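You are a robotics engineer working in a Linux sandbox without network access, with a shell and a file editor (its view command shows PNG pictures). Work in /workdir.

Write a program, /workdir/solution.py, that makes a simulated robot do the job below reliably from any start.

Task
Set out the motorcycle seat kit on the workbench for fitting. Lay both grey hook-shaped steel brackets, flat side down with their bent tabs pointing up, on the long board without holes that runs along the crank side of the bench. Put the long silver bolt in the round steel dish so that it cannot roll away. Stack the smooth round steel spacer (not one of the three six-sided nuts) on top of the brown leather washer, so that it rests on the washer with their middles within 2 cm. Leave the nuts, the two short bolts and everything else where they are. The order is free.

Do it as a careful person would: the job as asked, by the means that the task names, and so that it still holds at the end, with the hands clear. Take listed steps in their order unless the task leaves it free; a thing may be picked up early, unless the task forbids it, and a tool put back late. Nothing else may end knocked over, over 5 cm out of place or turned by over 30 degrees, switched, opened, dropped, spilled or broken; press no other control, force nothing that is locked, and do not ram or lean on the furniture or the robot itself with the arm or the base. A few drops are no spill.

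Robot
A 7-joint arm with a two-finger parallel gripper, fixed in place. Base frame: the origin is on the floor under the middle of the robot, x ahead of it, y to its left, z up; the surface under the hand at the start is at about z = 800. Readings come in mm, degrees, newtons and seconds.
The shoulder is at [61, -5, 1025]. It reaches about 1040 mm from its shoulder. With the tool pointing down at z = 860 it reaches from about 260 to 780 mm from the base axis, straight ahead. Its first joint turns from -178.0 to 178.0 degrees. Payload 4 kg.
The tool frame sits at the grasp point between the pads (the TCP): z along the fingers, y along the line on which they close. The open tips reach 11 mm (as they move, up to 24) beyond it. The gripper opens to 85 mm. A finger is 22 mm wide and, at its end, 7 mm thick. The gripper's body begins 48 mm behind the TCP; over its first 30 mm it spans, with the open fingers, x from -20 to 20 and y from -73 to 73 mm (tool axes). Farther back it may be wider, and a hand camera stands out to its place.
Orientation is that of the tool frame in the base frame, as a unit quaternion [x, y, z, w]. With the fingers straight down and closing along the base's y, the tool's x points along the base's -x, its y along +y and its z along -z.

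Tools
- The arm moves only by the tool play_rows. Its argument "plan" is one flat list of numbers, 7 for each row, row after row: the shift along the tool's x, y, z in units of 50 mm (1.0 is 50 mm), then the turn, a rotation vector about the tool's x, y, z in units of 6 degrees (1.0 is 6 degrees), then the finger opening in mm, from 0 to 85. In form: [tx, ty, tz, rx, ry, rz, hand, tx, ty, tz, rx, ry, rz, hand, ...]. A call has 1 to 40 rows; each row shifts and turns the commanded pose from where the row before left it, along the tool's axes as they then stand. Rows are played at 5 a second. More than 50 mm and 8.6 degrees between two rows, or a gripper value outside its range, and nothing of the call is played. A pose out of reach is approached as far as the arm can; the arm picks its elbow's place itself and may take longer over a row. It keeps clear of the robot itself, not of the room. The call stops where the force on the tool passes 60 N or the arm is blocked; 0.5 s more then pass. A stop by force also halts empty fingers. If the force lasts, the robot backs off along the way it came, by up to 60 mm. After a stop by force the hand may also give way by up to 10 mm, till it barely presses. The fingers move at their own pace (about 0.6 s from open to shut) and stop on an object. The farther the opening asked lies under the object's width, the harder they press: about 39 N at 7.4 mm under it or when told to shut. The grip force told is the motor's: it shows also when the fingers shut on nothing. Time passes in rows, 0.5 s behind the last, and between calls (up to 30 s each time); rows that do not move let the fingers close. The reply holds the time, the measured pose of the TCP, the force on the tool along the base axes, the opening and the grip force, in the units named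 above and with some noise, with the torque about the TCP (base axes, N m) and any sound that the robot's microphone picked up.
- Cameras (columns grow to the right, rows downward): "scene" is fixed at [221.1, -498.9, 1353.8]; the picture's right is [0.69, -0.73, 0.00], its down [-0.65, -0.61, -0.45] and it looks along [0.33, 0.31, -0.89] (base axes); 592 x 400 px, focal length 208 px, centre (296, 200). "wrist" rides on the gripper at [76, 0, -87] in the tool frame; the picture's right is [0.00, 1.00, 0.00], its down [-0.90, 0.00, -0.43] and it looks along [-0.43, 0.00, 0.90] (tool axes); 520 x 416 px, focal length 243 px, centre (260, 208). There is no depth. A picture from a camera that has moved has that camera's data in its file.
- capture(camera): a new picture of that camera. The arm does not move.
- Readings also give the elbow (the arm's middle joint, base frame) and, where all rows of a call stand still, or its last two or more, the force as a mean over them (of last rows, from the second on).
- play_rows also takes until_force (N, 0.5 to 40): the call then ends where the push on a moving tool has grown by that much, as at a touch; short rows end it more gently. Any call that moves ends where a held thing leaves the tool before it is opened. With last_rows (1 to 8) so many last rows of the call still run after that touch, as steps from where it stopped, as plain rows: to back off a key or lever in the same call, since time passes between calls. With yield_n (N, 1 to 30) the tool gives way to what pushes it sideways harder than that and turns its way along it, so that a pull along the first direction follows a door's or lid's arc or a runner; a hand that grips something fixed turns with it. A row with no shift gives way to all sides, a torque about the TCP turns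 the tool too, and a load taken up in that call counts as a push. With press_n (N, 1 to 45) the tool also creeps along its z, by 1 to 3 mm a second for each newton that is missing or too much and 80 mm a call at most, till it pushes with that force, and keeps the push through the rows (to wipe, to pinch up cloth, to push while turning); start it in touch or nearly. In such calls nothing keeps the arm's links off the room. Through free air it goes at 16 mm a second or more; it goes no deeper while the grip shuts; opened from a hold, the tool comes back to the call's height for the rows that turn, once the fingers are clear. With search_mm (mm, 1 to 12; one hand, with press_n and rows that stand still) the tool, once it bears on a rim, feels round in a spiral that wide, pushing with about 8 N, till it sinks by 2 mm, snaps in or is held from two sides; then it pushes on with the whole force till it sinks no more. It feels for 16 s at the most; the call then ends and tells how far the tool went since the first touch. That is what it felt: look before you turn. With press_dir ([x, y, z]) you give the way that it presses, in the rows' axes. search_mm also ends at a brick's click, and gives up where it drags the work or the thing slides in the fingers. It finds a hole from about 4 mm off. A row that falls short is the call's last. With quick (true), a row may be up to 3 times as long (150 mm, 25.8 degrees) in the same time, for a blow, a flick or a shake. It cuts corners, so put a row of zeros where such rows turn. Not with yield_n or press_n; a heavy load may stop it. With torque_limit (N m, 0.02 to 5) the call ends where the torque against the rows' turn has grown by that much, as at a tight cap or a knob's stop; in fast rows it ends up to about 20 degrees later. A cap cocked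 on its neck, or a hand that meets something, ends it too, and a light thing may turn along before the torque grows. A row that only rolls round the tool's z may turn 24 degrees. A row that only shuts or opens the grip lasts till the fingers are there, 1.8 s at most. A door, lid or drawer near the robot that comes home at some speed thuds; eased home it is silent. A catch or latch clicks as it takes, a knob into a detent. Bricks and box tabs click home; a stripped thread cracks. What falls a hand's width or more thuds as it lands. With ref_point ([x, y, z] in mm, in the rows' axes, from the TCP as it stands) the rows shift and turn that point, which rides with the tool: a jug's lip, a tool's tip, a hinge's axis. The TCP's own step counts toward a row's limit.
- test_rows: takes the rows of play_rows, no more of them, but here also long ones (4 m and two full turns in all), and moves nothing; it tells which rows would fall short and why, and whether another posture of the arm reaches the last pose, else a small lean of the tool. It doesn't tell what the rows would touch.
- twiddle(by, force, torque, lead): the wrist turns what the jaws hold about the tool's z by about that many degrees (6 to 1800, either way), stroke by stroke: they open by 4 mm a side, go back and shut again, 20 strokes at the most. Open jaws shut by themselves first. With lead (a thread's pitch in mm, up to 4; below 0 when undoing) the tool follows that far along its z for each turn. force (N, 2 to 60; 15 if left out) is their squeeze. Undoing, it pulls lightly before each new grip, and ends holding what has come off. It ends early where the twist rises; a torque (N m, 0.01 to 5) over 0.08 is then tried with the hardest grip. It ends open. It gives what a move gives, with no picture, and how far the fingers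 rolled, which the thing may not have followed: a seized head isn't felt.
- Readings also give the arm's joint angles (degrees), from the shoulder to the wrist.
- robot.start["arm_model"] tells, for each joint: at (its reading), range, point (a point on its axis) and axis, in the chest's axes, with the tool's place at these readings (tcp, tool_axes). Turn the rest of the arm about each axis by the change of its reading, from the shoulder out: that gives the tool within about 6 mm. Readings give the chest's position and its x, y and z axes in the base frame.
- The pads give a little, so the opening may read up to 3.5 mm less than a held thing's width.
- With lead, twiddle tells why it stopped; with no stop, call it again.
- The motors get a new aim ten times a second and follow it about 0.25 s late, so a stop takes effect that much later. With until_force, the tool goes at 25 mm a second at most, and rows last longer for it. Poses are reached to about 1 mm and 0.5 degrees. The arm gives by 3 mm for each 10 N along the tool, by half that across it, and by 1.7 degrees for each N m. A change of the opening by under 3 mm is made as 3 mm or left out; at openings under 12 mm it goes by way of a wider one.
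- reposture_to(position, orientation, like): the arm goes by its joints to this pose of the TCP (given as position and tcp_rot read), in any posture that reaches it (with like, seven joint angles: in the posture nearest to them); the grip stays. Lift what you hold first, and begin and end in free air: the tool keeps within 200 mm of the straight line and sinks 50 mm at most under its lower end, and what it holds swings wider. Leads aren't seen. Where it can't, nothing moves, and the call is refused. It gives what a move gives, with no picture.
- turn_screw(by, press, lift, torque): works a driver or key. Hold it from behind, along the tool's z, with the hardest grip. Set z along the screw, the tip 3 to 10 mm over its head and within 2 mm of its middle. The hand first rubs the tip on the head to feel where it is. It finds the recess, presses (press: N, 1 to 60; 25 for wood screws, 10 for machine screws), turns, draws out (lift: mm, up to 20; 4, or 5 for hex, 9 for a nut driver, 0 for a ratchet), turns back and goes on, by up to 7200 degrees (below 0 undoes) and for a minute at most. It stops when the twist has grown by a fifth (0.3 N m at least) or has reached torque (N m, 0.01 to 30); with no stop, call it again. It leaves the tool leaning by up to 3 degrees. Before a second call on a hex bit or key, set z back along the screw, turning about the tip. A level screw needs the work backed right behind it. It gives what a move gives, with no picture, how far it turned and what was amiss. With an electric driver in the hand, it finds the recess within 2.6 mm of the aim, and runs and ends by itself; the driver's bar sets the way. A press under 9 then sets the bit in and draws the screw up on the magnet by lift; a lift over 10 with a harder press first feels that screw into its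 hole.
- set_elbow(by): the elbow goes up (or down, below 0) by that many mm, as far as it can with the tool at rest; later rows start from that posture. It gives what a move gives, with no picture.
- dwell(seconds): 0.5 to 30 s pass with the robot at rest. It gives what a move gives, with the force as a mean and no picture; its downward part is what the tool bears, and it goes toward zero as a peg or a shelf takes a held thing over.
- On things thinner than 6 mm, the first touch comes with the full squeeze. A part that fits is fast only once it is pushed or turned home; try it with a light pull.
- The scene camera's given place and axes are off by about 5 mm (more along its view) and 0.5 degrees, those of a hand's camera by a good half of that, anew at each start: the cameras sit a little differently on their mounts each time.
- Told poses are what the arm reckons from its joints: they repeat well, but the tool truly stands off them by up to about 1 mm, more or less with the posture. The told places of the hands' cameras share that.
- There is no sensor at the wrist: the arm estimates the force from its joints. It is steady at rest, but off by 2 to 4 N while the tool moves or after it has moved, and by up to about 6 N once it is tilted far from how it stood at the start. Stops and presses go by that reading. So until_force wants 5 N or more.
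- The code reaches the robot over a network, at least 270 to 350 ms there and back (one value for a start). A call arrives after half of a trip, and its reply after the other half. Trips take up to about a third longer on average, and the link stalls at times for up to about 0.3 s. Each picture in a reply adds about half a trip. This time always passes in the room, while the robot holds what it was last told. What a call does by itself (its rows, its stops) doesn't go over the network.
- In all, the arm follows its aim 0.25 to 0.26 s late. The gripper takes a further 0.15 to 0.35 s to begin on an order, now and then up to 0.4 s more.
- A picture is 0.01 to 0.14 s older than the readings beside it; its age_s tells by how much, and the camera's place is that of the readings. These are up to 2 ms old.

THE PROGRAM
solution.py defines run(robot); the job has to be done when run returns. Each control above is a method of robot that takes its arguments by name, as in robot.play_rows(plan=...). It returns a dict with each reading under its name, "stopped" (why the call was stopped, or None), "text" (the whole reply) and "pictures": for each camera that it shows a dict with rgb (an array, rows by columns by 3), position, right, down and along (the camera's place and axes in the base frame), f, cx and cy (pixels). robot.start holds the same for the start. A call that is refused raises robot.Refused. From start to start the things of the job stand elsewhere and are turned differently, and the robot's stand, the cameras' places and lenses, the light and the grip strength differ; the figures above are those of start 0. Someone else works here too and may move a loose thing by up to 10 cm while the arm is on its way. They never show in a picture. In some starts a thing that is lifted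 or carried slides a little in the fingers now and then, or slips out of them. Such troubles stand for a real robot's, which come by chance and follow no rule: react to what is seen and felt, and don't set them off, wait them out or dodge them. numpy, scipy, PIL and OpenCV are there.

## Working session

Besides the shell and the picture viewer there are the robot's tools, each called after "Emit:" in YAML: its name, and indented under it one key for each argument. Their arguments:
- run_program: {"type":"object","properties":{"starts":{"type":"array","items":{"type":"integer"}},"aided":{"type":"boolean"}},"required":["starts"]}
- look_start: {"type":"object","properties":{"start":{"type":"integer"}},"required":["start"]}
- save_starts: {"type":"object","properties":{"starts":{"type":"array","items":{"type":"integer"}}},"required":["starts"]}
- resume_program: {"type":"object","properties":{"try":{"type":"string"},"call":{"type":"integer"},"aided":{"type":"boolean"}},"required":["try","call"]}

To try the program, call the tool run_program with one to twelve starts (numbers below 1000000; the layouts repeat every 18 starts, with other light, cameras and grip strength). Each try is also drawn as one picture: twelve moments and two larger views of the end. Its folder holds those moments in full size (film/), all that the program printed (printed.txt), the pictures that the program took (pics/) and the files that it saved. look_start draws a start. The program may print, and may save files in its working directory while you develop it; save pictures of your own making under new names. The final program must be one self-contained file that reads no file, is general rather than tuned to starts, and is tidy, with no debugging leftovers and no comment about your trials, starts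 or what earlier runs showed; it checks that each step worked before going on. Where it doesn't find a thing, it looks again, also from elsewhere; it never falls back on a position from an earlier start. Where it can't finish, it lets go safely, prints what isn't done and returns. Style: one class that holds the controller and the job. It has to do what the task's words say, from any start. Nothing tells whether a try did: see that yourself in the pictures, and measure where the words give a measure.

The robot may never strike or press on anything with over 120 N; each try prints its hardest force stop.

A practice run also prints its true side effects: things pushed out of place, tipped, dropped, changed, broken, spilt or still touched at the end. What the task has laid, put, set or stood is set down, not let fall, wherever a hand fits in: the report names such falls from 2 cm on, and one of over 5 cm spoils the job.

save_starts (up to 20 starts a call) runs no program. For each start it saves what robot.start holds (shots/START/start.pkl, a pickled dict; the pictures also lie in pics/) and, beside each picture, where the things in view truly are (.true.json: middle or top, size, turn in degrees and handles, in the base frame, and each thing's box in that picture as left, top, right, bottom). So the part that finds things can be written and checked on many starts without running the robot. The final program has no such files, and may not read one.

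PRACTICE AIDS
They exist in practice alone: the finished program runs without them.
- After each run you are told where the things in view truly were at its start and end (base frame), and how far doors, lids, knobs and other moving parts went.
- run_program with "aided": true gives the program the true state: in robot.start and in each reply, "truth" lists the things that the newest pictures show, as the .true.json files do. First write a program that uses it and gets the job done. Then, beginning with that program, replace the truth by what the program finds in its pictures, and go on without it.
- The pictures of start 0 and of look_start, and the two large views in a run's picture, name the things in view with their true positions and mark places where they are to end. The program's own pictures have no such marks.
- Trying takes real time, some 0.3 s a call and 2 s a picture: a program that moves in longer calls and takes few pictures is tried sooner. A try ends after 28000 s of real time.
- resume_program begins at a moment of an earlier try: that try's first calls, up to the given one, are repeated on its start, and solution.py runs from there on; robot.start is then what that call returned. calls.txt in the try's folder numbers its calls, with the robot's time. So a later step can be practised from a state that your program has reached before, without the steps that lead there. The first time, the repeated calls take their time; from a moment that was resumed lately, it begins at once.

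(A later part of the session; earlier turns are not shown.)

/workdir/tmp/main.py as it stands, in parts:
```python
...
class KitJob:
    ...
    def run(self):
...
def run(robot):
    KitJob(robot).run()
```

```bash
cd /workdir && python3 - <<'E'
for s in range(98,104):
    c=[l.split()[-1] for l in open(f'runs/030_start{s}/calls.txt')]
    gaps=[len(x.split()) for x in ' '.join(c).split('capture')]
    k=next(i for i,g in enumerate(gaps) if g>5)
    print(s,'survey+',k,gaps[k:])
E
```

```text
98 survey+ 15 [9, 2, 12, 2, 1, 2, 12, 2, 7, 8, 2, 7, 8, 1, 1, 1, 1, 2]
99 survey+ 14 [12, 2, 12, 2, 7, 8, 2, 7, 8, 1, 1, 2, 7, 8, 1, 1, 1, 1, 1, 1, 1, 1, 2]
100 survey+ 15 [12, 2, 12, 2, 7, 8, 2, 7, 8, 1, 1, 1, 1, 2]
101 survey+ 13 [12, 2, 12, 2, 7, 8, 2, 7, 8, 1, 1, 1, 1, 2]
102 survey+ 15 [12, 2, 9, 2, 12, 2, 7, 8, 2, 7, 8, 1, 1, 1, 1, 2]
103 survey+ 14 [12, 2, 1, 1, 2, 12, 2, 7, 8, 2, 7, 8, 1, 1, 1, 1, 2]
```

```bash
cd /workdir && python3 - <<'E'
import glob,cv2,numpy as np
def P(run,idx,crop):
    f=sorted(glob.glob(f'/workdir/runs/{run}/pics/*wrist.png')); out=[]
    for i in idx:
        a=cv2.imread(f[i]); a=a[30:230,135:385] if crop else cv2.resize(a,(250,200),interpolation=cv2.INTER_AREA)
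        a=np.ascontiguousarray(a); cv2.putText(a,run.split('start')[1]+':'+f[i].split('/')[-1][:3],(2,14),0,.5,(0,255,0),1); out.append(a)
    return out
r1=P('030_start99',[-14,-13,-12,-11,-10,-9],True)
r2=P('030_start99',[-1],True)+P('030_start101',[-2],False)+P('030_start98',[15,16],False)+P('030_start102',[17,18],False)
r3=P('029_start86',[16,17,18],False)+P('030_start99',[-8,-7,-6],True)
cv2.imwrite('/workdir/tmp/m.png',np.vstack([np.hstack(r) for r in(r1,r2,r3)]))
E
for r in 030_start98:30,48 030_start102:46,62 029_start86:44,62; do echo $r $(sed -n "${r#*:}p" runs/${r%:*}/calls.txt | awk '{printf "%s%s ", $2, ($4=="capture"?"c":"")}'); done
```

```text
030_start98:30,48 96.6c 100.8 101.8 102.1c 104.0 105.0 109.4 110.8 112.8 114.2 115.5 117.5 119.1 119.4c 122.0 123.0 123.2c 125.0 126.0
030_start102:46,62 128.8c 133.1 134.1 134.4c 136.3 138.0 142.5 143.9 146.1 147.6 149.5 151.2 152.8 153.1c 156.5 157.5 157.8c
029_start86:44,62 120.1c 124.7 125.8 126.2c 128.2 129.2 133.7 135.4 137.6 139.4 140.9 142.3 144.4 146.7 147.0c 150.3 151.4 151.7c 153.6
```

View /workdir/tmp/m.png

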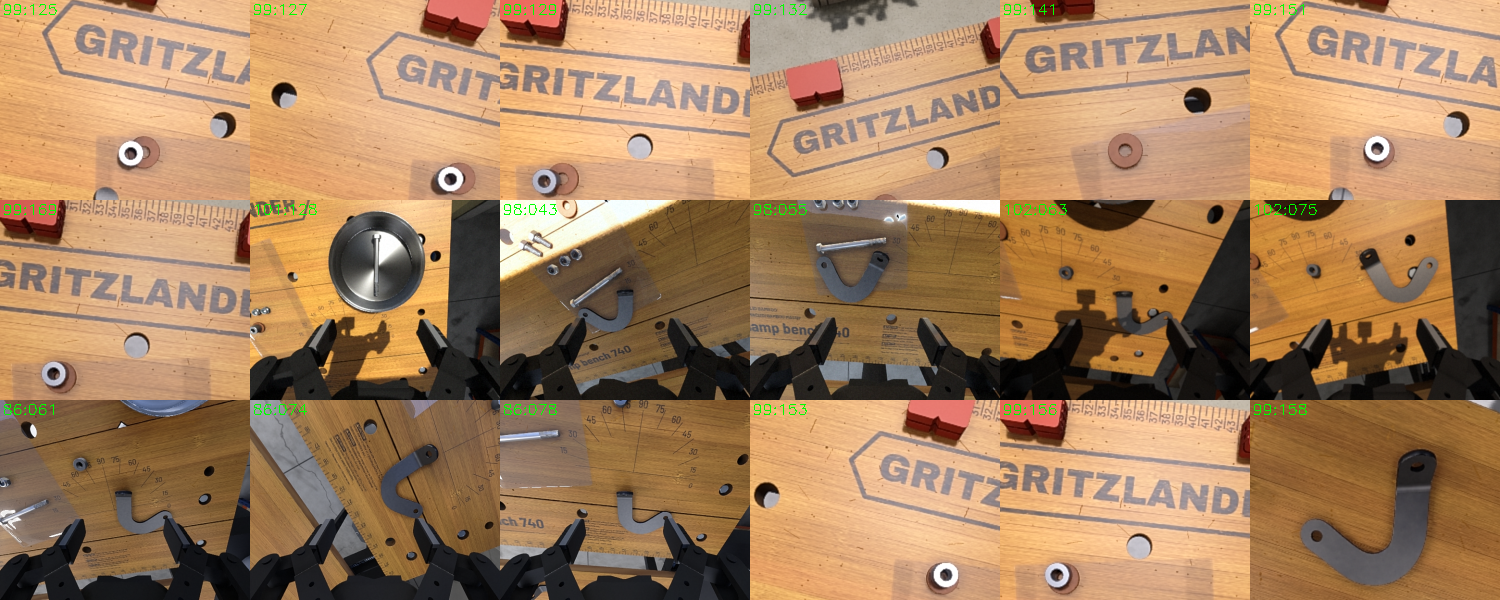

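```bash
cd /workdir && md5sum solution.py tmp/main.py && wc -l solution.py && python3 -m py_compile solution.py && echo compiled && grep -nE "open\(|pickle|np\.load|imread|imwrite|truth|\.save\(" solution.py; echo "--- classes/defs"; grep -nE "^(class|def|import|from) " solution.py; echo "--- comments"; grep -nE "#" solution.py | head -80; ls
```

```text
18d64f1bbe918563e93c387aea872be9  solution.py
18d64f1bbe918563e93c387aea872be9  tmp/main.py
942 solution.py
compiled
--- classes/defs
9:from itertools import chain, combinations, product
10:from types import SimpleNamespace as Record
12:import cv2
13:import numpy as np
14:from scipy import ndimage
15:from scipy.interpolate import CubicSpline
16:from scipy.optimize import least_squares, minimize
17:from scipy.spatial.transform import Rotation
39:def unit(angle):
43:def bearing(vector):
47:def length(vector):
51:def wrap(angle):
55:def turned(points, angle):
60:def azimuth(point):
64:def tool_axes(heading, lean, side):
68:def raised(pose, by):
72:def circles(*radii, count=24):
76:def strokes(*lines):
82:def arc(radius, start=0, end=360, count=24):
94:def bracket_shape(spine, widths, tab_way):
118:def bolt_shape():
130:def dish_shape(level, radius):
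137:def ring_shape(level, radius, bore, colour, accept):
166:class KitJob:
941:def run(robot):
--- comments
23:STRETCH = (268.0, 712.0)                    # usable distances from the shoulder to the wrist
24:CAMERA = np.array([76.0, 0.0, -87.0])       # in the tool frame
26:ARRIVED = 8.0                               # a pose counts as reached within this distance
28:HOVER, CARRY = 70.0, 26.0                   # room under the fingertips: empty, and with a part
29:OVERVIEW, SCAN, CLOSE = 470.0, 300.0, 190.0  # camera heights
30:CELL, MAP_HALF = 10.0, 1200.0               # the map of the bench
31:TRIES, LOOKS = 6, 40                        # for each part, and for each search
33:# What the left finger hides in the wrist picture, in pixels; the right one is its mirror image.
86:# A shape tells how a thing looks, what room it takes and how it is held, all about its own middle:
87:#   level, edges          height of the face that is seen, and its outline (with heights above that face)
88:#   colour, inner, outer  the colour that it has, points on it, and points beside it
89:#   yaws, grain, accept   turns to try, mm a pixel in the coarse search, and the score of a sure match
90:#   body                  upright cylinders (x, y, radius, height) that hold it
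91:#   grips                 (x, y, height, heading, extra cost) for the fingertips
92:#   width, sides          its width between the fingers, and the side tilts that it allows
163:STAND_OFF = {"dish": 0.0, "washer": 45.0}   # from where the seat gets a last look, with the part in hand
170:        self.pose = self.measured_pose()        # the pose from which the next rows start
173:        self.mount = np.zeros(6)                # shift and turn of the camera on its mount
175:        self.things = {}                        # name -> its latest sure sighting: xy, yaw, floor under it, picture
176:        self.lost = {}                          # name -> (first picture that counts, where to begin looking)
177:        self.bumps = []                         # cylinders for what the fingers have met
179:        self.board = None                       # for each cell, its distance from the plain board's edge
180:        self.bench = False                      # the cells that the board's place tells to be bench
184:    # ---- The job ----
298:    # ---- Picking and placing ----
423:    # ---- Planning ----
514:    # ---- Searching ----
620:    # ---- Seeing ----
867:    # ---- Moving ----
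__pycache__
pics
runs
shots
solution.py
start0
tmp
```

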